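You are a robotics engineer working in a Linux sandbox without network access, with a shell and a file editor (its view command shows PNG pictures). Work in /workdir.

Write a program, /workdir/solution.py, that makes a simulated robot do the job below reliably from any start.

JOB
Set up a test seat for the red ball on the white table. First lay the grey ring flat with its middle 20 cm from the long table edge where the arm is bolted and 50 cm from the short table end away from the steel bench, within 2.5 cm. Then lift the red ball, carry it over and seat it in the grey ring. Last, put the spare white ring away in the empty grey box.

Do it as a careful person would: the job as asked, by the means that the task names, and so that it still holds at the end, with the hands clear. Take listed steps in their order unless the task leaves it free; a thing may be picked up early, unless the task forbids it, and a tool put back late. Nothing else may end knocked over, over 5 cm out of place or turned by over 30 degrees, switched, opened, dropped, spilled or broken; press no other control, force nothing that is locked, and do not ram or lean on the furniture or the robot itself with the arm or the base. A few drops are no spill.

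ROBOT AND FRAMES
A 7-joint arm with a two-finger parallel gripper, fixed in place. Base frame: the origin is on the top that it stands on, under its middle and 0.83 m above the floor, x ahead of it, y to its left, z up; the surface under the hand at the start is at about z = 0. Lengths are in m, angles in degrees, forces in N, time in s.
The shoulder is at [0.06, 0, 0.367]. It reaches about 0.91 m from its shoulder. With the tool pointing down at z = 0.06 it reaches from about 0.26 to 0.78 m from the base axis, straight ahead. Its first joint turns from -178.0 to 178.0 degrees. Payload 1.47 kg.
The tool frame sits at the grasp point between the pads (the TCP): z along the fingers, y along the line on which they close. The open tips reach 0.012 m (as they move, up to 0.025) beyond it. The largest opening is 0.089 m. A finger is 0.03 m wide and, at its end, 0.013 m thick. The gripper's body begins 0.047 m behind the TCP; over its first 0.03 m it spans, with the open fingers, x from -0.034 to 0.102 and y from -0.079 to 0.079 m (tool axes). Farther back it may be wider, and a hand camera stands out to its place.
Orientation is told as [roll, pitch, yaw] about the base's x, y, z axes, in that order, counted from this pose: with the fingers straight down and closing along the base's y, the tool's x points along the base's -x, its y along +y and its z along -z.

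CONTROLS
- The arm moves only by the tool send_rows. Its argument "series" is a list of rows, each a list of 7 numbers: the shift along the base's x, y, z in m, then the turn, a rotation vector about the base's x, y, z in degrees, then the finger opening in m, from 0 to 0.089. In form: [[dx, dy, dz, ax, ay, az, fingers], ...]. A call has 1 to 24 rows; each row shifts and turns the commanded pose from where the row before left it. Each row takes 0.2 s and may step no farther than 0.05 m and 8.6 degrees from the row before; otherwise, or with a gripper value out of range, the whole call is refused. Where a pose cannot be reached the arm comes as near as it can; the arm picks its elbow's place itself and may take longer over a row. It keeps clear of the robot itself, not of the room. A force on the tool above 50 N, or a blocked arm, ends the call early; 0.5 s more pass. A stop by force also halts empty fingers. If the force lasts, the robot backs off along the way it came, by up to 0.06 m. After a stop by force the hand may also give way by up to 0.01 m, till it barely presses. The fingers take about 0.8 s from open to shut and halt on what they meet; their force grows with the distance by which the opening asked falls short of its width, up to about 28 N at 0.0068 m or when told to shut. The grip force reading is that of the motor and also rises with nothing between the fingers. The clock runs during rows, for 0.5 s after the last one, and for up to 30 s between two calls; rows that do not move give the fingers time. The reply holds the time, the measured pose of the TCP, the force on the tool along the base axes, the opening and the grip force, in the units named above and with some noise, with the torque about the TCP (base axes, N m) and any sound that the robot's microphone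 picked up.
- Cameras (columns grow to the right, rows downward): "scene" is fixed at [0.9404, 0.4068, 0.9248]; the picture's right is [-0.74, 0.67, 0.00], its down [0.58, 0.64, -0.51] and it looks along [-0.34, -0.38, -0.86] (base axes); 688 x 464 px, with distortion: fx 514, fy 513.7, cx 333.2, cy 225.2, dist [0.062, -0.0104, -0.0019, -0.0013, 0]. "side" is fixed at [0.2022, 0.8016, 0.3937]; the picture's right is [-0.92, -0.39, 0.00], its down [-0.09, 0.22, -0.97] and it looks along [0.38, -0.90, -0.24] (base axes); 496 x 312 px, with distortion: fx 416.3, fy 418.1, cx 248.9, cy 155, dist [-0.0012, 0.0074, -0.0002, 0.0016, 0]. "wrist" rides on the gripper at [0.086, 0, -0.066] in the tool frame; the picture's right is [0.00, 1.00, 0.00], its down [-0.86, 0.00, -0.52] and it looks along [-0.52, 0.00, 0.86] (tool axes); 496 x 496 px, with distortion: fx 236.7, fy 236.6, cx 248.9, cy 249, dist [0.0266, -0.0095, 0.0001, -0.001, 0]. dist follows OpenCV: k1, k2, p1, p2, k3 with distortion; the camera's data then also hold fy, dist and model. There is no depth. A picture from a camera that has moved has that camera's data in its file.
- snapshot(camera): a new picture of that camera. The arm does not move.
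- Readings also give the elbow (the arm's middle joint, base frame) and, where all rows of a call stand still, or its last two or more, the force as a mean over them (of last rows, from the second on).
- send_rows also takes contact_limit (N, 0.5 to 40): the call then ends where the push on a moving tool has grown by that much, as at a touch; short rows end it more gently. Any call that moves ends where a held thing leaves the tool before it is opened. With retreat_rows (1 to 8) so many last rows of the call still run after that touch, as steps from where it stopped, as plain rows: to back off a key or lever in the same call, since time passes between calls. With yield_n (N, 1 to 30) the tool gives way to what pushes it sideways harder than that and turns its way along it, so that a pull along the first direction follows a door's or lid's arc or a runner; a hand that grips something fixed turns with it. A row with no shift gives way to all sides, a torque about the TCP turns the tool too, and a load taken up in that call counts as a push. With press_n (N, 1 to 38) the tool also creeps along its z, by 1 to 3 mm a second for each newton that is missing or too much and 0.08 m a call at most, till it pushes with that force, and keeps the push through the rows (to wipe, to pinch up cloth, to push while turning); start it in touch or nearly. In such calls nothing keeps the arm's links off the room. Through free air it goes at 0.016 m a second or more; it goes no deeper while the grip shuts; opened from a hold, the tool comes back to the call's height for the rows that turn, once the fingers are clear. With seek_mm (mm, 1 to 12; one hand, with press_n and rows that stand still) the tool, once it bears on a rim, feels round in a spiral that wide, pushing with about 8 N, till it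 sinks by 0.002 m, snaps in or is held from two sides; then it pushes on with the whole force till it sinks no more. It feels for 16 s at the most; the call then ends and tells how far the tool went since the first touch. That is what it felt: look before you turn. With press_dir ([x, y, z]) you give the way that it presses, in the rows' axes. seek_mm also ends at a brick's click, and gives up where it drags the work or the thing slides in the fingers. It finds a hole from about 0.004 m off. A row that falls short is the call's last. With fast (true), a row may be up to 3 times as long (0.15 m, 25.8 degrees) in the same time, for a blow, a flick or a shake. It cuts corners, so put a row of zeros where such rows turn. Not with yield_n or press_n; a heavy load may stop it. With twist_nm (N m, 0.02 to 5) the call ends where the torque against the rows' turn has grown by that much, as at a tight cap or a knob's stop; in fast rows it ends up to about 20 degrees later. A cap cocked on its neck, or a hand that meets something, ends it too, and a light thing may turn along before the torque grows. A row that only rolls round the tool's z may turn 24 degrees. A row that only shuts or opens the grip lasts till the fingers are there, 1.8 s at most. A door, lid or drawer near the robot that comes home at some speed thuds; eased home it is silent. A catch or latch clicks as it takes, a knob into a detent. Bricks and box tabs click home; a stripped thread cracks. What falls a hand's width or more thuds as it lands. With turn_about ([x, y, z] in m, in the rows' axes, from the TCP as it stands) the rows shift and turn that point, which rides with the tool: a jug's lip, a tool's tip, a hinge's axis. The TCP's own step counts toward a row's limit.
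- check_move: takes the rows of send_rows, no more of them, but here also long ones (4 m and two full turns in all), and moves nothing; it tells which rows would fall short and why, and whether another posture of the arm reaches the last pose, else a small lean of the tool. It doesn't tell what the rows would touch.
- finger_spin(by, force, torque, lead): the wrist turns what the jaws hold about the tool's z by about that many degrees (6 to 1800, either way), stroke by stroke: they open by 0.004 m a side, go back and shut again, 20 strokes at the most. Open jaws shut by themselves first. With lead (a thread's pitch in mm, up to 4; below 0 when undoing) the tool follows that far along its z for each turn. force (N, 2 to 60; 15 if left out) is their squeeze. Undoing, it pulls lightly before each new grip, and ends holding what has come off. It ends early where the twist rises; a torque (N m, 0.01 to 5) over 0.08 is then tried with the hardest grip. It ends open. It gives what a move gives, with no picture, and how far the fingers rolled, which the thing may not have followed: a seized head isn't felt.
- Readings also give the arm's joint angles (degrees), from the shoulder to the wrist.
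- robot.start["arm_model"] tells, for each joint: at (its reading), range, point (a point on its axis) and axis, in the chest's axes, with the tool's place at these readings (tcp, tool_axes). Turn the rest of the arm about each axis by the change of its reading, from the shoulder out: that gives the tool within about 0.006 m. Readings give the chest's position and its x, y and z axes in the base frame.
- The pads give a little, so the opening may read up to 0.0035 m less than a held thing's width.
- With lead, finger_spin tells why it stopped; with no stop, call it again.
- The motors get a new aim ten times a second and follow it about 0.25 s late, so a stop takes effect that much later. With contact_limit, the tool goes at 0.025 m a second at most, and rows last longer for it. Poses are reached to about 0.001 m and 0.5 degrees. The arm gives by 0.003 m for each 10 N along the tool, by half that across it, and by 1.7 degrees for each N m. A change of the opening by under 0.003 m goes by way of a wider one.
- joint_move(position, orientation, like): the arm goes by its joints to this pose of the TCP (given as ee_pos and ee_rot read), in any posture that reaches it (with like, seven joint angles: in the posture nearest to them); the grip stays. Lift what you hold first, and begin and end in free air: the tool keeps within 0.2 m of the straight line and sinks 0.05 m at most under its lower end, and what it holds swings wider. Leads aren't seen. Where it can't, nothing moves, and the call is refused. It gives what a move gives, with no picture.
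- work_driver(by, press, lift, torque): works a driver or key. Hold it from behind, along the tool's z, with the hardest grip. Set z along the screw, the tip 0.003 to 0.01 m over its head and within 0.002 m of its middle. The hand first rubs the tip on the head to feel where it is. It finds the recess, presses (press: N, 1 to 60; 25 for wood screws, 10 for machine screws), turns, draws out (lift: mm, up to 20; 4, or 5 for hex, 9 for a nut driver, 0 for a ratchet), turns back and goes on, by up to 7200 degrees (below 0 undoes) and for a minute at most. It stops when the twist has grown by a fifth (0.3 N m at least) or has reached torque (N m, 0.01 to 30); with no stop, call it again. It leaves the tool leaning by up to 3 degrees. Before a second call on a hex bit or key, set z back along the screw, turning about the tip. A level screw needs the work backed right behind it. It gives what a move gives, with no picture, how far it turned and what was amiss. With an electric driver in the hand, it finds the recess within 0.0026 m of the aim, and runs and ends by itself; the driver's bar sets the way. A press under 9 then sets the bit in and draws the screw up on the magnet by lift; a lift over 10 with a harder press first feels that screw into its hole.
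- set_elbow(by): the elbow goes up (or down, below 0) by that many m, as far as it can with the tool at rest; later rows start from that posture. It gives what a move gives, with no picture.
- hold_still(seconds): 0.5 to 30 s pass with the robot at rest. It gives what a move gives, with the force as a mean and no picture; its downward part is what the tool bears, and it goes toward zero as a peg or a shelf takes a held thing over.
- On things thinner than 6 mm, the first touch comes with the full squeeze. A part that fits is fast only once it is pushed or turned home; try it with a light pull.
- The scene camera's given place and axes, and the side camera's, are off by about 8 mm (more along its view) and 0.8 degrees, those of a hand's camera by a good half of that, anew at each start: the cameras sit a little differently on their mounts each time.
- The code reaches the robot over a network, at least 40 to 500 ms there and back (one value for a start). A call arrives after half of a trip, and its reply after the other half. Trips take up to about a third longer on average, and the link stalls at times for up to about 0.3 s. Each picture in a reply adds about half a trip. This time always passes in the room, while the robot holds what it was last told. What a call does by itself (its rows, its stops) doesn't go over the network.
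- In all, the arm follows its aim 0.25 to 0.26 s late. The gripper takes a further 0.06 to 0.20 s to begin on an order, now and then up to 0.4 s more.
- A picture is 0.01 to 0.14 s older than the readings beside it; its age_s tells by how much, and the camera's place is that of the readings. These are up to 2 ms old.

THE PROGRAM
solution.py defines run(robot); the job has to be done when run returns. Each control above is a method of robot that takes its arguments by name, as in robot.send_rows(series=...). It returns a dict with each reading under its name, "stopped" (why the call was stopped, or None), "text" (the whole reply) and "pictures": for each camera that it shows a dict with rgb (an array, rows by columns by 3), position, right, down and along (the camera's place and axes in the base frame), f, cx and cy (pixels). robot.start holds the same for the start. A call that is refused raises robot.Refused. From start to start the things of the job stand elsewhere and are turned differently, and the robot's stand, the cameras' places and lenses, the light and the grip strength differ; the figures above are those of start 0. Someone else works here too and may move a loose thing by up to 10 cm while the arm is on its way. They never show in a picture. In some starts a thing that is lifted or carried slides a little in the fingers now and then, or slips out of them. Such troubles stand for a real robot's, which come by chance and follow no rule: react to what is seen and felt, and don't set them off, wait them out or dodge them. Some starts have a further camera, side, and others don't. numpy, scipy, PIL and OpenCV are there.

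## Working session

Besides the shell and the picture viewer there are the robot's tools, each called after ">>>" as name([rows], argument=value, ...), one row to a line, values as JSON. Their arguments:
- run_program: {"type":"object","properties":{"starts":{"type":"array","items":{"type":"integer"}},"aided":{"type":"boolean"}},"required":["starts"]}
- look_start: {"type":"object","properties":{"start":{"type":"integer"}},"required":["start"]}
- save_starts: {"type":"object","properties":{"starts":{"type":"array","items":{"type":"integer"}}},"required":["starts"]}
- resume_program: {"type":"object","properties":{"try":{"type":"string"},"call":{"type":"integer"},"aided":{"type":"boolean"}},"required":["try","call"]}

Start 0 reads:
clock: 0.0
ee_pos: [0.4516, -0.1319, 0.3247]
ee_rot: [0.0, 0.0, -0.1]
force: [-0.3, 0.4, 0.0]
ft_torque: [0.02, 0.03, 0.0]
width: 0.0889
gripper_force: 0.0
joint angles: [-59.8, -13.5, 38.6, 128.4, 9.4, 62.6, 153.7]
elbow: [0.0762, 0.0414, 0.659]
chest position: [0.0, -0.0001, 0.3669]
chest axes: [[1.0, -0.0004, 0.0], [0.0004, 1.0, 0.0], [0.0, 0.0, 1.0]]
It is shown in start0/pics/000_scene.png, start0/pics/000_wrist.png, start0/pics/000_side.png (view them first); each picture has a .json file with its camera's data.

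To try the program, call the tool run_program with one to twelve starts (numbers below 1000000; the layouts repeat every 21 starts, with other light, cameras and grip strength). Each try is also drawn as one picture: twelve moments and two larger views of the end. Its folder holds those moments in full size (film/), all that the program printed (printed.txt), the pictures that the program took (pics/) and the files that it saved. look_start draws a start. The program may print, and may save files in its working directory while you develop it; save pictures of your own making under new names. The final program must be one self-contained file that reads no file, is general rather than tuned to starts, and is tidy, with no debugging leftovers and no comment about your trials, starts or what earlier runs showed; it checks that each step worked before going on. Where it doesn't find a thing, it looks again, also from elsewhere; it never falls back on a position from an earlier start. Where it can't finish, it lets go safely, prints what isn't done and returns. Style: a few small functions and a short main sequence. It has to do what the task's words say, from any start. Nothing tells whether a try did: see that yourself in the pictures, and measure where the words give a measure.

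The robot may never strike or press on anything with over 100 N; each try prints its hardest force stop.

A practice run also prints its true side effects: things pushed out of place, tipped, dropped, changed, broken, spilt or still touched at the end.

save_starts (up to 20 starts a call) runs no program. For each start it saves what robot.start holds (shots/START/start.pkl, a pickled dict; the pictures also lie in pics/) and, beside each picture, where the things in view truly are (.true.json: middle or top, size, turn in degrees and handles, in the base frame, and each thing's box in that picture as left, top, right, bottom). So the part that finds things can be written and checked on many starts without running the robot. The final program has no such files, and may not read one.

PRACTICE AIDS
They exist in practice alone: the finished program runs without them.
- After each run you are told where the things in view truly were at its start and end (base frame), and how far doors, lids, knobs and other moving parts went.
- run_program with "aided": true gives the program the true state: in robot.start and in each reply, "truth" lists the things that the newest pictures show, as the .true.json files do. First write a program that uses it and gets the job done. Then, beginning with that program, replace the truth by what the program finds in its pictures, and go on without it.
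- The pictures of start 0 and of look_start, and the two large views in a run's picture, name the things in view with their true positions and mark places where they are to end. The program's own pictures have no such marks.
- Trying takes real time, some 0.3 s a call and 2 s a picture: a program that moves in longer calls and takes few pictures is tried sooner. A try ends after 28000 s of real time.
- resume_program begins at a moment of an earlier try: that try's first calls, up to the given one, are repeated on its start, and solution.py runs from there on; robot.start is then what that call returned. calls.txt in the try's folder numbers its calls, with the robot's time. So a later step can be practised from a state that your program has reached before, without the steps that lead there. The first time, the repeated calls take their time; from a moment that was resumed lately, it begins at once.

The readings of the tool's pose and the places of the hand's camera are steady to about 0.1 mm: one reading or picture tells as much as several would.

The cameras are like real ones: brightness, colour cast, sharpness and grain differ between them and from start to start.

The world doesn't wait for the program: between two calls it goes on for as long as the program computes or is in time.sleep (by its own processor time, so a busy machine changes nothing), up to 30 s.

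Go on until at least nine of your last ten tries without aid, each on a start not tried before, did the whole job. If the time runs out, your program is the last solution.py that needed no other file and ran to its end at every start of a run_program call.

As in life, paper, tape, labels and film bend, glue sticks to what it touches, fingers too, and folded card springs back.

```bash
cd /workdir; ls -laR . | head -50; cat start0/pics/*.json; nproc; python3 -V; python3 -c "import cv2, scipy, numpy; print(cv2.__version__, scipy.__version__, numpy.__version__)"
```

```text
.:
total 16
drwxr-xr-x  4 agent agent 4096 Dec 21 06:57 .
drwxr-xr-x 22 root  root  4096 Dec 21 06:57 ..
drwxr-xr-x  2 agent agent 4096 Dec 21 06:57 pics
drwxr-xr-x  3 agent agent 4096 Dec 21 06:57 start0

./pics:
total 8
drwxr-xr-x 2 agent agent 4096 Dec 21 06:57 .
drwxr-xr-x 4 agent agent 4096 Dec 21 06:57 ..

./start0:
total 12
drwxr-xr-x 3 agent agent 4096 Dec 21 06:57 .
drwxr-xr-x 4 agent agent 4096 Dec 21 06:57 ..
drwxr-xr-x 2 agent agent 4096 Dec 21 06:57 pics

./start0/pics:
total 924
drwxr-xr-x 2 agent agent   4096 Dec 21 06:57 .
drwxr-xr-x 3 agent agent   4096 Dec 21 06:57 ..
-rw-r--r-- 1 agent agent    276 Jan  1  1970 000_scene.json
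-rw-r--r-- 1 agent agent 414336 Jan  1  1970 000_scene.png
-rw-r--r-- 1 agent agent    277 Jan  1  1970 000_side.json
-rw-r--r-- 1 agent agent 198029 Jan  1  1970 000_side.png
-rw-r--r-- 1 agent agent    272 Jan  1  1970 000_wrist.json
-rw-r--r-- 1 agent agent 306007 Jan  1  1970 000_wrist.png
{"position": [0.9404, 0.4068, 0.9248], "right": [-0.7411, 0.6714, 0.0], "down": [0.578, 0.6379, -0.5089], "along": [-0.3417, -0.3771, -0.8608], "f": 514.0, "cx": 333.2, "cy": 225.2, "fy": 513.7, "dist": [0.062, -0.0104, -0.0019, -0.0013, 0], "model": "radial", "age_s": 0.072}{"position": [0.2022, 0.8016, 0.3937], "right": [-0.9218, -0.3877, 0.0], "down": [-0.0926, 0.2203, -0.971], "along": [0.3764, -0.8951, -0.2389], "f": 416.3, "cx": 248.9, "cy": 155.0, "fy": 418.1, "dist": [-0.0012, 0.0074, -0.0002, 0.0016, 0], "model": "radial", "age_s": 0.106}{"position": [0.3639, -0.1322, 0.3906], "right": [0.0015, 1.0, 0.0002], "down": [0.856, -0.0014, 0.5169], "along": [0.5169, -0.0007, -0.856], "f": 236.7, "cx": 248.9, "cy": 249.0, "fy": 236.6, "dist": [0.0266, -0.0095, 0.0001, -0.001, 0], "model": "radial", "age_s": 0.04}2
Python 3.13.15
4.12.0 1.16.1 2.3.5
```

View /workdir/start0/pics/000_scene.png

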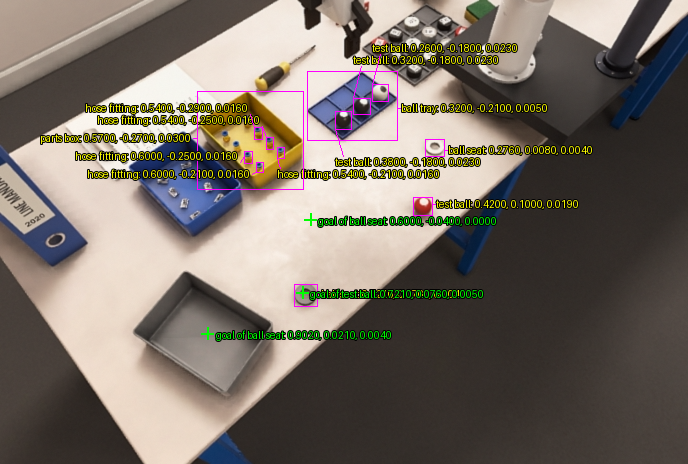

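View /workdir/start0/pics/000_wrist.png

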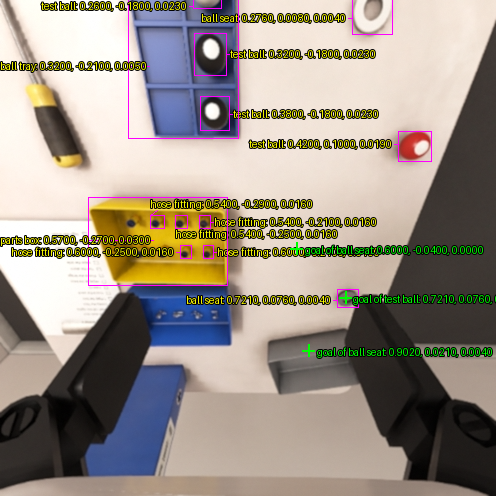

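View /workdir/start0/pics/000_side.png

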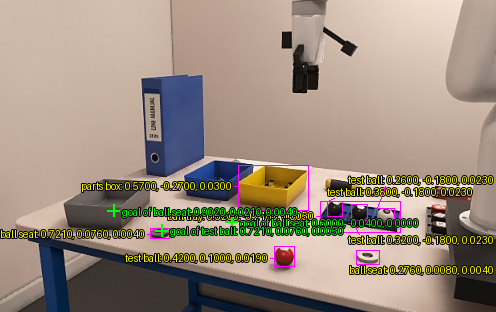

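>>> save_starts(starts=[0,1,2,3,4,5,6,7,8,9,10,11,12,13,14,15,16,17,18,19])

```text
shots/0: start.pkl, pics/000_scene.true.json, pics/000_wrist.true.json, pics/000_side.true.json
shots/1: start.pkl, pics/000_scene.true.json, pics/000_wrist.true.json, pics/000_side.true.json
shots/2: start.pkl, pics/000_scene.true.json, pics/000_wrist.true.json, pics/000_side.true.json
shots/3: start.pkl, pics/000_scene.true.json, pics/000_wrist.true.json, pics/000_side.true.json
shots/4: start.pkl, pics/000_scene.true.json, pics/000_wrist.true.json, pics/000_side.true.json
shots/5: start.pkl, pics/000_scene.true.json, pics/000_wrist.true.json, pics/000_side.true.json
shots/6: start.pkl, pics/000_scene.true.json, pics/000_wrist.true.json, pics/000_side.true.json
shots/7: start.pkl, pics/000_scene.true.json, pics/000_wrist.true.json, pics/000_side.true.json
shots/8: start.pkl, pics/000_scene.true.json, pics/000_wrist.true.json, pics/000_side.true.json
shots/9: start.pkl, pics/000_scene.true.json, pics/000_wrist.true.json, pics/000_side.true.json
shots/10: start.pkl, pics/000_scene.true.json, pics/000_wrist.true.json, pics/000_side.true.json
shots/11: start.pkl, pics/000_scene.true.json, pics/000_wrist.true.json, pics/000_side.true.json
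shots/12: start.pkl, pics/000_scene.true.json, pics/000_wrist.true.json, pics/000_side.true.json
shots/13: start.pkl, pics/000_scene.true.json, pics/000_wrist.true.json, pics/000_side.true.json
shots/14: start.pkl, pics/000_scene.true.json, pics/000_wrist.true.json, pics/000_side.true.json
shots/15: start.pkl, pics/000_scene.true.json, pics/000_wrist.true.json, pics/000_side.true.json
shots/16: start.pkl, pics/000_scene.true.json, pics/000_wrist.true.json, pics/000_side.true.json
shots/17: start.pkl, pics/000_scene.true.json, pics/000_wrist.true.json, pics/000_side.true.json
shots/18: start.pkl, pics/000_scene.true.json, pics/000_wrist.true.json, pics/000_side.true.json
shots/19: start.pkl, pics/000_scene.true.json, pics/000_wrist.true.json, pics/000_side.true.json
```

```bash
cd /workdir; ls shots/0/pics shots/1/pics; cat shots/0/pics/000_scene.true.json; python3 -c "
import pickle
s=pickle.load(open('shots/0/start.pkl','rb'))
for k,v in s.items():
    if k=='pictures':
        for c,p in v.items(): print(c,{a:(b.shape if a=='rgb' else b) for a,b in p.items()})
    else: print(k,v)
"
```

```text
shots/0/pics:
000_scene.json
000_scene.png
000_scene.true.json
000_side.json
000_side.png
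000_side.true.json
000_wrist.json
000_wrist.png
000_wrist.true.json

shots/1/pics:
000_scene.json
000_scene.png
000_scene.true.json
000_side.json
000_side.png
000_side.true.json
000_wrist.json
000_wrist.png
000_wrist.true.json
{"time_s": 0.0, "things": [{"name": "ball seat", "centre": [0.721, 0.076, 0.004], "size": [0.042, 0.042, 0.008], "yaw": 2.0, "tilt": 0, "foot_top_z": [0.0, 0.008], "box": [294, 284, 317, 306]}, {"name": "front strip of the white table", "top": [0.37, 0.03, 0.0], "size": [1.32, 0.25], "yaw": 180.0}, {"name": "test ball", "centre": [0.42, 0.1, 0.019], "size": [0.038, 0.038, 0.038], "yaw": -18.0, "tilt": 0, "foot_top_z": [0.0, 0.038], "box": [413, 197, 432, 215]}, {"name": "grey ball seat", "top": [0.721, 0.076, 0.005], "size": [0.042, 0.042], "yaw": 2.0}, {"name": "ball seat", "centre": [0.276, 0.008, 0.004], "size": [0.042, 0.042, 0.008], "yaw": -142.0, "tilt": 0, "foot_top_z": [0.0, 0.008], "box": [425, 139, 444, 156]}, {"name": "spare box", "top": [0.902, 0.021, 0.004], "size": [0.126, 0.186], "yaw": -165.0}, {"name": "test ball", "centre": [0.38, -0.18, 0.023], "size": [0.038, 0.038, 0.038], "yaw": 180.0, "tilt": 9, "foot_top_z": [0.001, 0.045], "box": [335, 111, 351, 129]}, {"name": "hose fitting", "centre": [0.54, -0.21, 0.016], "size": [0.017, 0.017, 0.023], "yaw": -157.0, "tilt": 0, "foot_top_z": [0.004, 0.027], "box": [277, 147, 284, 158]}, {"name": "test ball", "centre": [0.32, -0.18, 0.023], "size": [0.038, 0.038, 0.038], "yaw": 180.0, "tilt": 15, "foot_top_z": [-0.002, 0.048], "box": [353, 98, 370, 114]}, {"name": "hose fitting", "centre": [0.54, -0.25, 0.016], "size": [0.017, 0.017, 0.023], "yaw": -111.0, "tilt": 0, "foot_top_z": [0.004, 0.027], "box": [266, 137, 273, 149]}, {"name": "hose fitting", "centre": [0.6, -0.21, 0.016], "size":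 [0.017, 0.017, 0.023], "yaw": 180.0, "tilt": 0, "foot_top_z": [0.004, 0.027], "box": [256, 162, 263, 172]}, {"name": "ball tray", "centre": [0.32, -0.21, 0.005], "size": [0.18, 0.12, 0.01], "yaw": 180.0, "tilt": 0, "foot_top_z": [0.0, 0.01], "box": [307, 71, 397, 140]}, {"name": "parts box", "centre": [0.57, -0.27, 0.03], "size": [0.14, 0.2, 0.06], "yaw": 179.0, "tilt": 0, "foot_top_z": [0.0, 0.06], "box": [197, 91, 303, 189]}, {"name": "hose fitting", "centre": [0.54, -0.29, 0.016], "size": [0.017, 0.017, 0.023], "yaw": -65.0, "tilt": 0, "foot_top_z": [0.004, 0.027], "box": [254, 127, 262, 139]}, {"name": "test ball", "centre": [0.26, -0.18, 0.023], "size": [0.038, 0.038, 0.038], "yaw": 180.0, "tilt": 26, "foot_top_z": [-0.005, 0.051], "box": [372, 84, 388, 101]}, {"name": "hose fitting", "centre": [0.6, -0.25, 0.016], "size": [0.017, 0.017, 0.023], "yaw": -134.0, "tilt": 0, "foot_top_z": [0.004, 0.027], "box": [244, 151, 252, 163]}]}stopped None
text clock: 0.0
ee_pos: [0.4516, -0.1319, 0.3247]
ee_rot: [0.0, 0.0, -0.1]
force: [-0.3, 0.4, 0.0]
ft_torque: [0.02, 0.03, 0.0]
width: 0.0889
gripper_force: 0.0
joint angles: [-59.8, -13.5, 38.6, 128.4, 9.4, 62.6, 153.7]
elbow: [0.0762, 0.0414, 0.659]
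chest position: [0.0, -0.0001, 0.3669]
chest axes: [[1.0, -0.0004, 0.0], [0.0004, 1.0, 0.0], [0.0, 0.0, 1.0]]
clock 0.0
ee_pos [0.4516, -0.1319, 0.3247]
ee_rot [0.0, 0.0, -0.1]
force [-0.3, 0.4, 0.0]
ft_torque [0.02, 0.03, 0.0]
width 0.0889
gripper_force 0.0
joint angles [-59.8, -13.5, 38.6, 128.4, 9.4, 62.6, 153.7]
elbow [0.0762, 0.0414, 0.659]
chest position [0.0, -0.0001, 0.3669]
chest axes [[1.0, -0.0004, 0.0], [0.0004, 1.0, 0.0], [0.0, 0.0, 1.0]]
scene {'position': array([0.9404, 0.4068, 0.9248]), 'right': array([-0.7411,  0.6714,  0.    ]), 'down': array([ 0.578 ,  0.6379, -0.5089]), 'along': array([-0.3417, -0.3771, -0.8608]), 'f': 514.0, 'cx': 333.2, 'cy': 225.2, 'fy': 513.7, 'dist': array([ 0.062 , -0.0104, -0.0019, -0.0013,  0.    ]), 'model': 'radial', 'age_s': 0.072, 'rgb': (464, 688, 3)}
wrist {'position': array([ 0.3639, -0.1322,  0.3906]), 'right': array([1.5e-03, 1.0e+00, 2.0e-04]), 'down': array([ 0.856 , -0.0014,  0.5169]), 'along': array([ 5.169e-01, -7.000e-04, -8.560e-01]), 'f': 236.7, 'cx': 248.9, 'cy': 249.0, 'fy': 236.6, 'dist': array([ 0.0266, -0.0095,  0.0001, -0.001 ,  0.    ]), 'model': 'radial', 'age_s': 0.04, 'rgb': (496, 496, 3)}
side {'position': array([0.2022, 0.8016, 0.3937]), 'right': array([-0.9218, -0.3877,  0.    ]), 'down': array([-0.0926,  0.2203, -0.971 ]), 'along': array([ 0.3764, -0.8951, -0.2389]), 'f': 416.3, 'cx': 248.9, 'cy': 155.0, 'fy': 418.1, 'dist': array([-0.0012,  0.0074, -0.0002,  0.0016,  0.    ]), 'model': 'radial', 'age_s': 0.106, 'rgb': (312, 496, 3)}
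arm_model {'at': [-59.83, -13.51, 38.63, 128.39, 9.44, 62.6, 153.66], 'range': [[-175.0, 175.0], [-116.0, 118.0], [-175.0, 175.0], [-3.0, 181.0], [-175.0, 175.0], [-95.0, 178.0], [-175.0, 175.0]], 'point': [[0.06, 0.0, 0.0], [0.06, 0.0, 0.0], [0.0256, 0.0592, 0.2849], [0.074, 0.0412, 0.2945], [0.3835, -0.0981, 0.2046], [0.3835, -0.0981, 0.2046], [0.4515, -0.1319, 0.1075]], 'axis': [[0.0, 0.0, 1.0], [0.8646, 0.5025, 0.0], [-0.1174, 0.202, 0.9723], [0.3704, 0.9173, -0.1459], [0.7952, -0.3943, -0.4607], [0.4441, 0.896, -0.0003], [-0.0007, 0.0, -1.0]], 'slides': [False, False, False, False, False, False, False], 'tcp': [0.4514, -0.1319, -0.0423], 'tool_axes': [[-1.0, 0.0005, 0.0007], [0.0005, 1.0, 0.0], [-0.0007, 0.0, -1.0]]}
```

>>> save_starts(starts=[20,21,22,23,24,25,26,27,28,29,30,31,32,33,34,35,36,37,38,39])

```text
shots/20: start.pkl, pics/000_scene.true.json, pics/000_wrist.true.json, pics/000_side.true.json
shots/21: start.pkl, pics/000_scene.true.json, pics/000_wrist.true.json, pics/000_side.true.json
shots/22: start.pkl, pics/000_scene.true.json, pics/000_wrist.true.json, pics/000_side.true.json
shots/23: start.pkl, pics/000_scene.true.json, pics/000_wrist.true.json, pics/000_side.true.json
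shots/24: start.pkl, pics/000_scene.true.json, pics/000_wrist.true.json, pics/000_side.true.json
shots/25: start.pkl, pics/000_scene.true.json, pics/000_wrist.true.json, pics/000_side.true.json
shots/26: start.pkl, pics/000_scene.true.json, pics/000_wrist.true.json, pics/000_side.true.json
shots/27: start.pkl, pics/000_scene.true.json, pics/000_wrist.true.json, pics/000_side.true.json
shots/28: start.pkl, pics/000_scene.true.json, pics/000_wrist.true.json, pics/000_side.true.json
shots/29: start.pkl, pics/000_scene.true.json, pics/000_wrist.true.json, pics/000_side.true.json
shots/30: start.pkl, pics/000_scene.true.json, pics/000_wrist.true.json, pics/000_side.true.json
shots/31: start.pkl, pics/000_scene.true.json, pics/000_wrist.true.json, pics/000_side.true.json
shots/32: start.pkl, pics/000_scene.true.json, pics/000_wrist.true.json, pics/000_side.true.json
shots/33: start.pkl, pics/000_scene.true.json, pics/000_wrist.true.json, pics/000_side.true.json
shots/34: start.pkl, pics/000_scene.true.json, pics/000_wrist.true.json, pics/000_side.true.json
shots/35: start.pkl, pics/000_scene.true.json, pics/000_wrist.true.json, pics/000_side.true.json
shots/36: start.pkl, pics/000_scene.true.json, pics/000_wrist.true.json, pics/000_side.true.json
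shots/37: start.pkl, pics/000_scene.true.json, pics/000_wrist.true.json, pics/000_side.true.json
shots/38: start.pkl, pics/000_scene.true.json, pics/000_wrist.true.json, pics/000_side.true.json
shots/39: start.pkl, pics/000_scene.true.json, pics/000_wrist.true.json, pics/000_side.true.json
```

```bash
cd /workdir; mkdir -p dev; cat > dev/mont.py <<'E'
import sys,cv2,numpy as np
def mont(files,out,cols,scale=1.0,labels=None):
    ims=[cv2.imread(f) if isinstance(f,str) else f for f in files]
    h=max(i.shape[0] for i in ims);w=max(i.shape[1] for i in ims)
    rows=(len(ims)+cols-1)//cols
    M=np.zeros((rows*h,cols*w,3),np.uint8)
    for k,i in enumerate(ims):
        i=i.copy()
        lab=labels[k] if labels else (files[k][-28:] if isinstance(files[k],str) else str(k))
        cv2.putText(i,str(lab),(4,16),0,0.5,(0,255,0),1)
        M[k//cols*h:k//cols*h+i.shape[0],k%cols*w:k%cols*w+i.shape[1]]=i
    if scale!=1: M=cv2.resize(M,None,fx=scale,fy=scale,interpolation=cv2.INTER_AREA if scale<1 else cv2.INTER_CUBIC)
    cv2.imwrite(out,M)
if __name__=='__main__':
    mont(sys.argv[4:],sys.argv[1],int(sys.argv[2]),float(sys.argv[3]))
E
python3 dev/mont.py dev/m0.png 3 1 shots/{0,1,2,3,4,5,6,7,8}/pics/000_scene.png
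python3 dev/mont.py dev/m1.png 3 1 shots/{9,10,11,12,13,14,15,16,17}/pics/000_scene.png
python3 dev/mont.py dev/m2.png 3 1 shots/{18,19,20,21,22,23,24,25,26}/pics/000_scene.png
python3 - <<'E'
import json,pickle
for i in range(40):
    s=pickle.load(open(f'shots/{i}/start.pkl','rb'))
    T={}
    for c in ('scene','wrist','side'):
        for t in json.load(open(f'shots/{i}/pics/000_{c}.true.json'))['things']:
            T[(t['name'],tuple(t.get('centre',t.get('top'))))]=t
    print(i,s['ee_pos'],s['ee_rot'],list(s['pictures']),s['pictures']['scene']['position'],s['pictures']['scene']['rgb'].shape)
    if i<23:
      for (n,c),t in T.items():
        if n in('ball seat','spare box') or 'table' in n or (n=='test ball' and c[2]<0.021): print('    ',n,c,t['size'],t['yaw'])
E
```

```text
0 [0.4516, -0.1319, 0.3247] [0.0, 0.0, -0.1] ['scene', 'wrist', 'side'] [0.9404 0.4068 0.9248] (464, 688, 3)
     ball seat (0.721, 0.076, 0.004) [0.042, 0.042, 0.008] 2.0
     front strip of the white table (0.37, 0.03, 0.0) [1.32, 0.25] 180.0
     test ball (0.42, 0.1, 0.019) [0.038, 0.038, 0.038] -18.0
     ball seat (0.276, 0.008, 0.004) [0.042, 0.042, 0.008] -142.0
     spare box (0.902, 0.021, 0.004) [0.126, 0.186] -165.0
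1 [0.3386, -0.2204, 0.3352] [0.0, 0.0, 0.0] ['scene', 'wrist', 'side'] [1.1346 0.0481 0.9218] (464, 688, 3)
     ball seat (0.715, 0.066, 0.004) [0.042, 0.042, 0.008] 77.0
     front strip of the white table (0.27, 0.03, 0.0) [1.32, 0.25] -180.0
     test ball (0.272, -0.031, 0.019) [0.038, 0.038, 0.038] 68.0
     ball seat (0.586, 0.136, 0.004) [0.042, 0.042, 0.008] 25.0
     spare box (0.889, -0.163, 0.004) [0.126, 0.186] -83.0
2 [0.0177, 0.4269, 0.3321] [0.0, 0.0, 0.0] ['scene', 'wrist', 'side'] [0.5989 1.0228 0.7377] (464, 688, 3)
     ball seat (0.355, 0.443, 0.004) [0.042, 0.042, 0.008] -144.0
     front strip of the white table (0.205, 0.248, 0.0) [1.32, 0.25] -135.0
     test ball (0.168, 0.221, 0.019) [0.038, 0.038, 0.038] -15.0
     ball seat (0.435, 0.455, 0.004) [0.042, 0.042, 0.008] 134.0
     spare box (0.547, 0.587, 0.004) [0.126, 0.186] -132.0
3 [-0.0085, -0.5225, 0.3493] [0.0, 0.0, 0.0] ['scene', 'wrist', 'side'] [ 0.9678 -0.6764  1.1877] (464, 688, 3)
     ball seat (0.375, -0.394, 0.004) [0.042, 0.042, 0.008] 71.0
     front strip of the white table (0.177, -0.205, 0.0) [1.32, 0.25] 135.0
     test ball (0.137, -0.27, 0.019) [0.038, 0.038, 0.038] -67.0
     ball seat (0.096, -0.199, 0.004) [0.042, 0.042, 0.008] 43.0
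     spare box (0.486, -0.66, 0.004) [0.126, 0.186] -43.0
4 [0.0494, 0.4643, 0.3626] [0.0, 0.0, 0.0] ['scene', 'wrist', 'side'] [ 0.8112 -0.1894  0.7608] (464, 688, 3)
     ball seat (0.332, 0.376, 0.004) [0.042, 0.042, 0.008] 157.0
     front strip of the white table (0.24, 0.212, 0.0) [1.32, 0.25] -135.0
     test ball (0.25, 0.087, 0.019) [0.038, 0.038, 0.038] 66.0
     ball seat (0.153, 0.259, 0.004) [0.042, 0.042, 0.008] -30.0
     spare box (0.66, 0.549, 0.004) [0.126, 0.186] 136.0
5 [0.4023, 0.2284, 0.3479] [0.0, 0.0, 0.0] ['scene', 'wrist', 'side'] [-0.2279  0.4778  0.7893] (464, 688, 3)
     ball seat (0.334, 0.289, 0.004) [0.042, 0.042, 0.008] 143.0
     front strip of the white table (0.24, 0.212, 0.0) [1.32, 0.25] -135.0
     test ball (0.226, 0.277, 0.019) [0.038, 0.038, 0.038] 171.0
     ball seat (0.467, 0.252, 0.004) [0.042, 0.042, 0.008] 149.0
     spare box (0.632, 0.501, 0.004) [0.126, 0.186] -126.0
6 [0.4563, 0.0773, 0.2966] [0.0, 0.0, 0.0] ['scene', 'wrist', 'side'] [0.3003 0.8367 0.9324] (464, 688, 3)
     ball seat (0.561, 0.609, 0.004) [0.042, 0.042, 0.008] -94.0
     front strip of the white table (0.205, 0.177, 0.0) [1.32, 0.25] -135.0
     test ball (0.206, 0.326, 0.019) [0.038, 0.038, 0.038] 137.0
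     ball seat (0.356, 0.143, 0.004) [0.042, 0.042, 0.008] 177.0
     spare box (0.727, 0.488, 0.004) [0.126, 0.186] 119.0
7 [0.4439, 0.1308, 0.2846] [0.0, -0.1, 0.0] ['scene', 'wrist', 'side'] [ 0.508  -0.7112  0.849 ] (464, 688, 3)
     ball seat (0.707, 0.062, 0.004) [0.042, 0.042, 0.008] 63.0
     front strip of the white table (0.22, -0.02, 0.0) [1.32, 0.25] 180.0
     test ball (0.358, 0.068, 0.019) [0.038, 0.038, 0.038] -169.0
     ball seat (0.269, 0.018, 0.004) [0.042, 0.042, 0.008] 150.0
     spare box (0.879, -0.178, 0.004) [0.126, 0.186] 164.0
8 [0.451, -0.1055, 0.3237] [0.0, 0.0, 0.1] ['scene', 'wrist', 'side'] [-0.0294 -0.9814  0.828 ] (464, 688, 3)
     ball seat (0.531, -0.46, 0.004) [0.042, 0.042, 0.008] 123.0
     front strip of the white table (0.212, -0.17, 0.0) [1.32, 0.25] 135.0
     test ball (0.137, -0.181, 0.019) [0.038, 0.038, 0.038] -115.0
     ball seat (0.204, -0.04, 0.004) [0.042, 0.042, 0.008] -90.0
     spare box (0.524, -0.702, 0.004) [0.126, 0.186] 12.0
9 [0.3393, -0.3097, 0.3102] [0.0, 0.0, 0.0] ['scene', 'wrist', 'side'] [ 0.9736 -0.0114  0.7894] (464, 688, 3)
     ball seat (0.26, -0.429, 0.004) [0.042, 0.042, 0.008] -14.0
     front strip of the white table (0.212, -0.24, 0.0) [1.32, 0.25] 135.0
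     test ball (0.239, -0.181, 0.019) [0.038, 0.038, 0.038] 156.0
     ball seat (0.221, -0.092, 0.004) [0.042, 0.042, 0.008] -23.0
     spare box (0.52, -0.731, 0.004) [0.126, 0.186] 161.0
10 [0.4578, -0.1929, 0.3449] [0.0, 0.0, 0.0] ['scene', 'wrist', 'side'] [ 0.8308 -0.6373  0.9594] (464, 688, 3)
     ball seat (0.649, -0.498, 0.004) [0.042, 0.042, 0.008] 119.0
     front strip of the white table (0.212, -0.17, 0.0) [1.32, 0.25] 135.0
     test ball (0.242, -0.12, 0.019) [0.038, 0.038, 0.038] 174.0
     ball seat (0.231, -0.367, 0.004) [0.042, 0.042, 0.008] 63.0
     spare box (0.57, -0.642, 0.004) [0.126, 0.186] -21.0
11 [0.4623, -0.0243, 0.2955] [0.0, 0.0, 0.1] ['scene', 'wrist', 'side'] [ 0.3007 -1.0693  0.7698] (464, 688, 3)
     ball seat (0.381, -0.435, 0.004) [0.042, 0.042, 0.008] -39.0
     front strip of the white table (0.212, -0.17, 0.0) [1.32, 0.25] 135.0
     test ball (0.253, -0.164, 0.019) [0.038, 0.038, 0.038] 79.0
     ball seat (0.484, -0.385, 0.004) [0.042, 0.042, 0.008] 80.0
     spare box (0.537, -0.681, 0.004) [0.126, 0.186] -93.0
12 [0.4622, -0.1145, 0.2721] [0.0, 0.0, 0.0] ['scene', 'wrist', 'side'] [0.2271 0.5003 0.8272] (464, 688, 3)
     ball seat (0.735, 0.117, 0.004) [0.042, 0.042, 0.008] 18.0
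     front strip of the white table (0.27, 0.03, 0.0) [1.32, 0.25] 180.0
     test ball (0.452, 0.054, 0.019) [0.038, 0.038, 0.038] -79.0
     ball seat (0.293, 0.127, 0.004) [0.042, 0.042, 0.008] -104.0
     spare box (0.883, -0.045, 0.004) [0.126, 0.186] -78.0
13 [-0.0225, -0.4669, 0.3186] [0.0, 0.0, 0.0] ['scene', 'wrist', 'side'] [ 1.1371 -0.3015  1.178 ] (464, 688, 3)
     ball seat (0.308, -0.357, 0.004) [0.042, 0.042, 0.008] 41.0
     front strip of the white table (0.212, -0.24, 0.0) [1.32, 0.25] 135.0
     test ball (0.192, -0.153, 0.019) [0.038, 0.038, 0.038] -19.0
     ball seat (0.287, -0.269, 0.004) [0.042, 0.042, 0.008] 70.0
     spare box (0.561, -0.624, 0.004) [0.126, 0.186] 105.0
14 [0.4074, -0.2387, 0.2947] [0.0, 0.0, 0.0] ['scene', 'wrist', 'side'] [0.4462 0.6727 0.6257] (464, 688, 3)
     ball seat (0.849, -0.02, 0.004) [0.042, 0.042, 0.008] 39.0
     front strip of the white table (0.27, 0.03, 0.0) [1.32, 0.25] 180.0
     test ball (0.416, 0.014, 0.019) [0.038, 0.038, 0.038] -6.0
     ball seat (0.226, -0.037, 0.004) [0.042, 0.042, 0.008] 52.0
     spare box (0.905, -0.172, 0.004) [0.126, 0.186] 75.0
15 [0.2547, 0.3526, 0.276] [0.0, 0.0, 0.0] ['scene', 'wrist', 'side'] [0.9189 0.9164 0.6788] (464, 688, 3)
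     ball seat (0.483, 0.346, 0.004) [0.042, 0.042, 0.008] 108.0
     front strip of the white table (0.205, 0.177, 0.0) [1.32, 0.25] -135.0
     test ball (0.295, 0.204, 0.019) [0.038, 0.038, 0.038] 25.0
     ball seat (0.18, 0.28, 0.004) [0.042, 0.042, 0.008] -169.0
     spare box (0.721, 0.482, 0.004) [0.126, 0.186] -61.0
16 [0.4461, -0.0097, 0.3154] [0.0, 0.0, 0.0] ['scene', 'wrist', 'side'] [0.8779 0.4497 0.923 ] (464, 688, 3)
     ball seat (0.399, 0.386, 0.004) [0.042, 0.042, 0.008] -24.0
     front strip of the white table (0.24, 0.212, 0.0) [1.32, 0.25] -135.0
     test ball (0.187, 0.281, 0.019) [0.038, 0.038, 0.038] 21.0
     ball seat (0.33, 0.435, 0.004) [0.042, 0.042, 0.008] -27.0
     spare box (0.588, 0.47, 0.004) [0.126, 0.186] 21.0
17 [0.3324, -0.2856, 0.3643] [0.0, 0.0, 0.0] ['scene', 'wrist', 'side'] [0.9624 0.3616 0.8738] (464, 688, 3)
     ball seat (0.655, -0.122, 0.004) [0.042, 0.042, 0.008] 90.0
     front strip of the white table (0.32, -0.02, 0.0) [1.32, 0.25] 180.0
     test ball (0.3, -0.139, 0.019) [0.038, 0.038, 0.038] 90.0
     ball seat (0.277, 0.01, 0.004) [0.042, 0.042, 0.008] -123.0
     spare box (0.895, -0.099, 0.004) [0.126, 0.186] 3.0
18 [0.4511, -0.1049, 0.3721] [0.0, 0.0, 0.0] ['scene', 'wrist', 'side'] [0.9799 0.3296 1.0036] (464, 688, 3)
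     ball seat (0.732, -0.151, 0.004) [0.042, 0.042, 0.008] 22.0
     front strip of the white table (0.32, -0.02, 0.0) [1.32, 0.25] 180.0
     test ball (0.207, -0.07, 0.019) [0.038, 0.038, 0.038] -24.0
     ball seat (0.534, 0.073, 0.004) [0.042, 0.042, 0.008] 67.0
     spare box (0.92, -0.089, 0.004) [0.126, 0.186] -131.0
19 [0.4607, -0.0456, 0.2966] [0.0, 0.0, 0.1] ['scene', 'wrist', 'side'] [-0.2271 -0.7264  1.2876] (464, 688, 3)
     ball seat (0.437, -0.39, 0.004) [0.042, 0.042, 0.008] 74.0
     front strip of the white table (0.212, -0.17, 0.0) [1.32, 0.25] 135.0
     test ball (0.208, -0.12, 0.019) [0.038, 0.038, 0.038] -147.0
     ball seat (0.389, -0.443, 0.004) [0.042, 0.042, 0.008] 86.0
     spare box (0.613, -0.651, 0.004) [0.126, 0.186] -17.0
20 [0.4503, -0.1077, 0.3319] [0.0, 0.0, 0.0] ['scene', 'wrist', 'side'] [1.1304 0.6203 1.1217] (464, 688, 3)
     ball seat (0.501, 0.139, 0.004) [0.042, 0.042, 0.008] 144.0
     front strip of the white table (0.32, 0.03, 0.0) [1.32, 0.25] 180.0
     test ball (0.263, 0.047, 0.019) [0.038, 0.038, 0.038] -103.0
     ball seat (0.621, -0.068, 0.004) [0.042, 0.042, 0.008] -162.0
     spare box (0.871, -0.084, 0.004) [0.126, 0.186] 174.0
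21 [0.4519, 0.101, 0.3362] [0.0, 0.0, -0.1] ['scene', 'wrist', 'side'] [ 0.9335 -0.5531  0.7987] (464, 688, 3)
     ball seat (0.721, 0.076, 0.004) [0.042, 0.042, 0.008] 2.0
     front strip of the white table (0.37, 0.03, 0.0) [1.32, 0.25] 180.0
     test ball (0.42, 0.1, 0.019) [0.038, 0.038, 0.038] -18.0
     ball seat (0.276, 0.008, 0.004) [0.042, 0.042, 0.008] -142.0
     spare box (0.902, 0.021, 0.004) [0.126, 0.186] -165.0
22 [0.4432, -0.1337, 0.2873] [0.0, 0.0, 0.0] ['scene', 'wrist', 'side'] [0.7092 0.5287 0.95  ] (464, 688, 3)
     ball seat (0.715, 0.066, 0.004) [0.042, 0.042, 0.008] 77.0
     front strip of the white table (0.27, 0.03, 0.0) [1.32, 0.25] 180.0
     test ball (0.272, -0.031, 0.019) [0.038, 0.038, 0.038] 68.0
     ball seat (0.586, 0.136, 0.004) [0.042, 0.042, 0.008] 25.0
     spare box (0.889, -0.163, 0.004) [0.126, 0.186] -83.0
23 [0.1971, 0.3817, 0.3053] [0.0, 0.0, 0.0] ['scene', 'wrist', 'side'] [0.6941 0.8868 0.8077] (464, 688, 3)
24 [0.4352, -0.2057, 0.3618] [0.0, 0.0, 0.0] ['scene', 'wrist', 'side'] [ 0.1246 -1.0265  0.7565] (464, 688, 3)
25 [0.462, 0.0263, 0.2847] [0.0, 0.0, 0.0] ['scene', 'wrist', 'side'] [-0.3783  0.5873  0.6559] (464, 688, 3)
26 [0.3377, 0.3618, 0.2846] [0.0, 0.0, 0.0] ['scene', 'wrist', 'side'] [1.1608 0.2915 1.1548] (464, 688, 3)
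27 [0.4601, 0.0511, 0.2964] [0.0, 0.0, 0.0] ['scene', 'wrist', 'side'] [-0.3078  0.5365  0.6491] (464, 688, 3)
28 [0.4554, 0.0838, 0.2884] [0.0, 0.0, -0.1] ['scene', 'wrist', 'side'] [ 0.99   -0.4314  0.9125] (464, 688, 3)
29 [0.427, -0.2356, 0.2764] [0.0, 0.0, 0.0] ['scene', 'wrist', 'side'] [ 0.7332 -1.0632  0.7369] (464, 688, 3)
30 [0.4569, -0.1834, 0.2968] [0.0, 0.0, 0.0] ['scene', 'wrist', 'side'] [ 1.0045 -0.6541  0.8287] (464, 688, 3)
31 [0.1413, -0.344, 0.2875] [0.0, 0.0, 0.0] ['scene', 'wrist', 'side'] [ 1.0169 -0.2689  0.8565] (464, 688, 3)
32 [0.4627, -0.0074, 0.284] [0.0, 0.0, 0.0] ['scene', 'wrist', 'side'] [ 0.1054 -1.0043  0.779 ] (464, 688, 3)
33 [0.3711, 0.1549, 0.3737] [0.0, 0.0, 0.0] ['scene', 'wrist', 'side'] [ 1.0127 -0.339   0.8837] (464, 688, 3)
34 [0.4262, -0.1806, 0.3658] [0.0, 0.0, 0.0] ['scene', 'wrist', 'side'] [-0.4461 -0.3157  0.7426] (464, 688, 3)
35 [0.3558, -0.227, 0.2756] [0.0, 0.0, -0.1] ['scene', 'wrist', 'side'] [1.3004 0.0798 0.7229] (464, 688, 3)
36 [0.3825, 0.1493, 0.3418] [0.0, 0.0, 0.0] ['scene', 'wrist', 'side'] [-0.0577  0.6359  0.8947] (464, 688, 3)
37 [0.3893, 0.1498, 0.3761] [0.0, 0.0, 0.0] ['scene', 'wrist', 'side'] [-0.3505  0.4799  0.6699] (464, 688, 3)
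38 [0.261, -0.2655, 0.2872] [0.0, 0.0, 0.0] ['scene', 'wrist', 'side'] [0.6214 0.4209 0.9697] (464, 688, 3)
39 [0.4379, 0.1412, 0.35] [0.0, 0.0, -0.1] ['scene', 'wrist', 'side'] [1.2181 0.2746 0.8374] (464, 688, 3)
```

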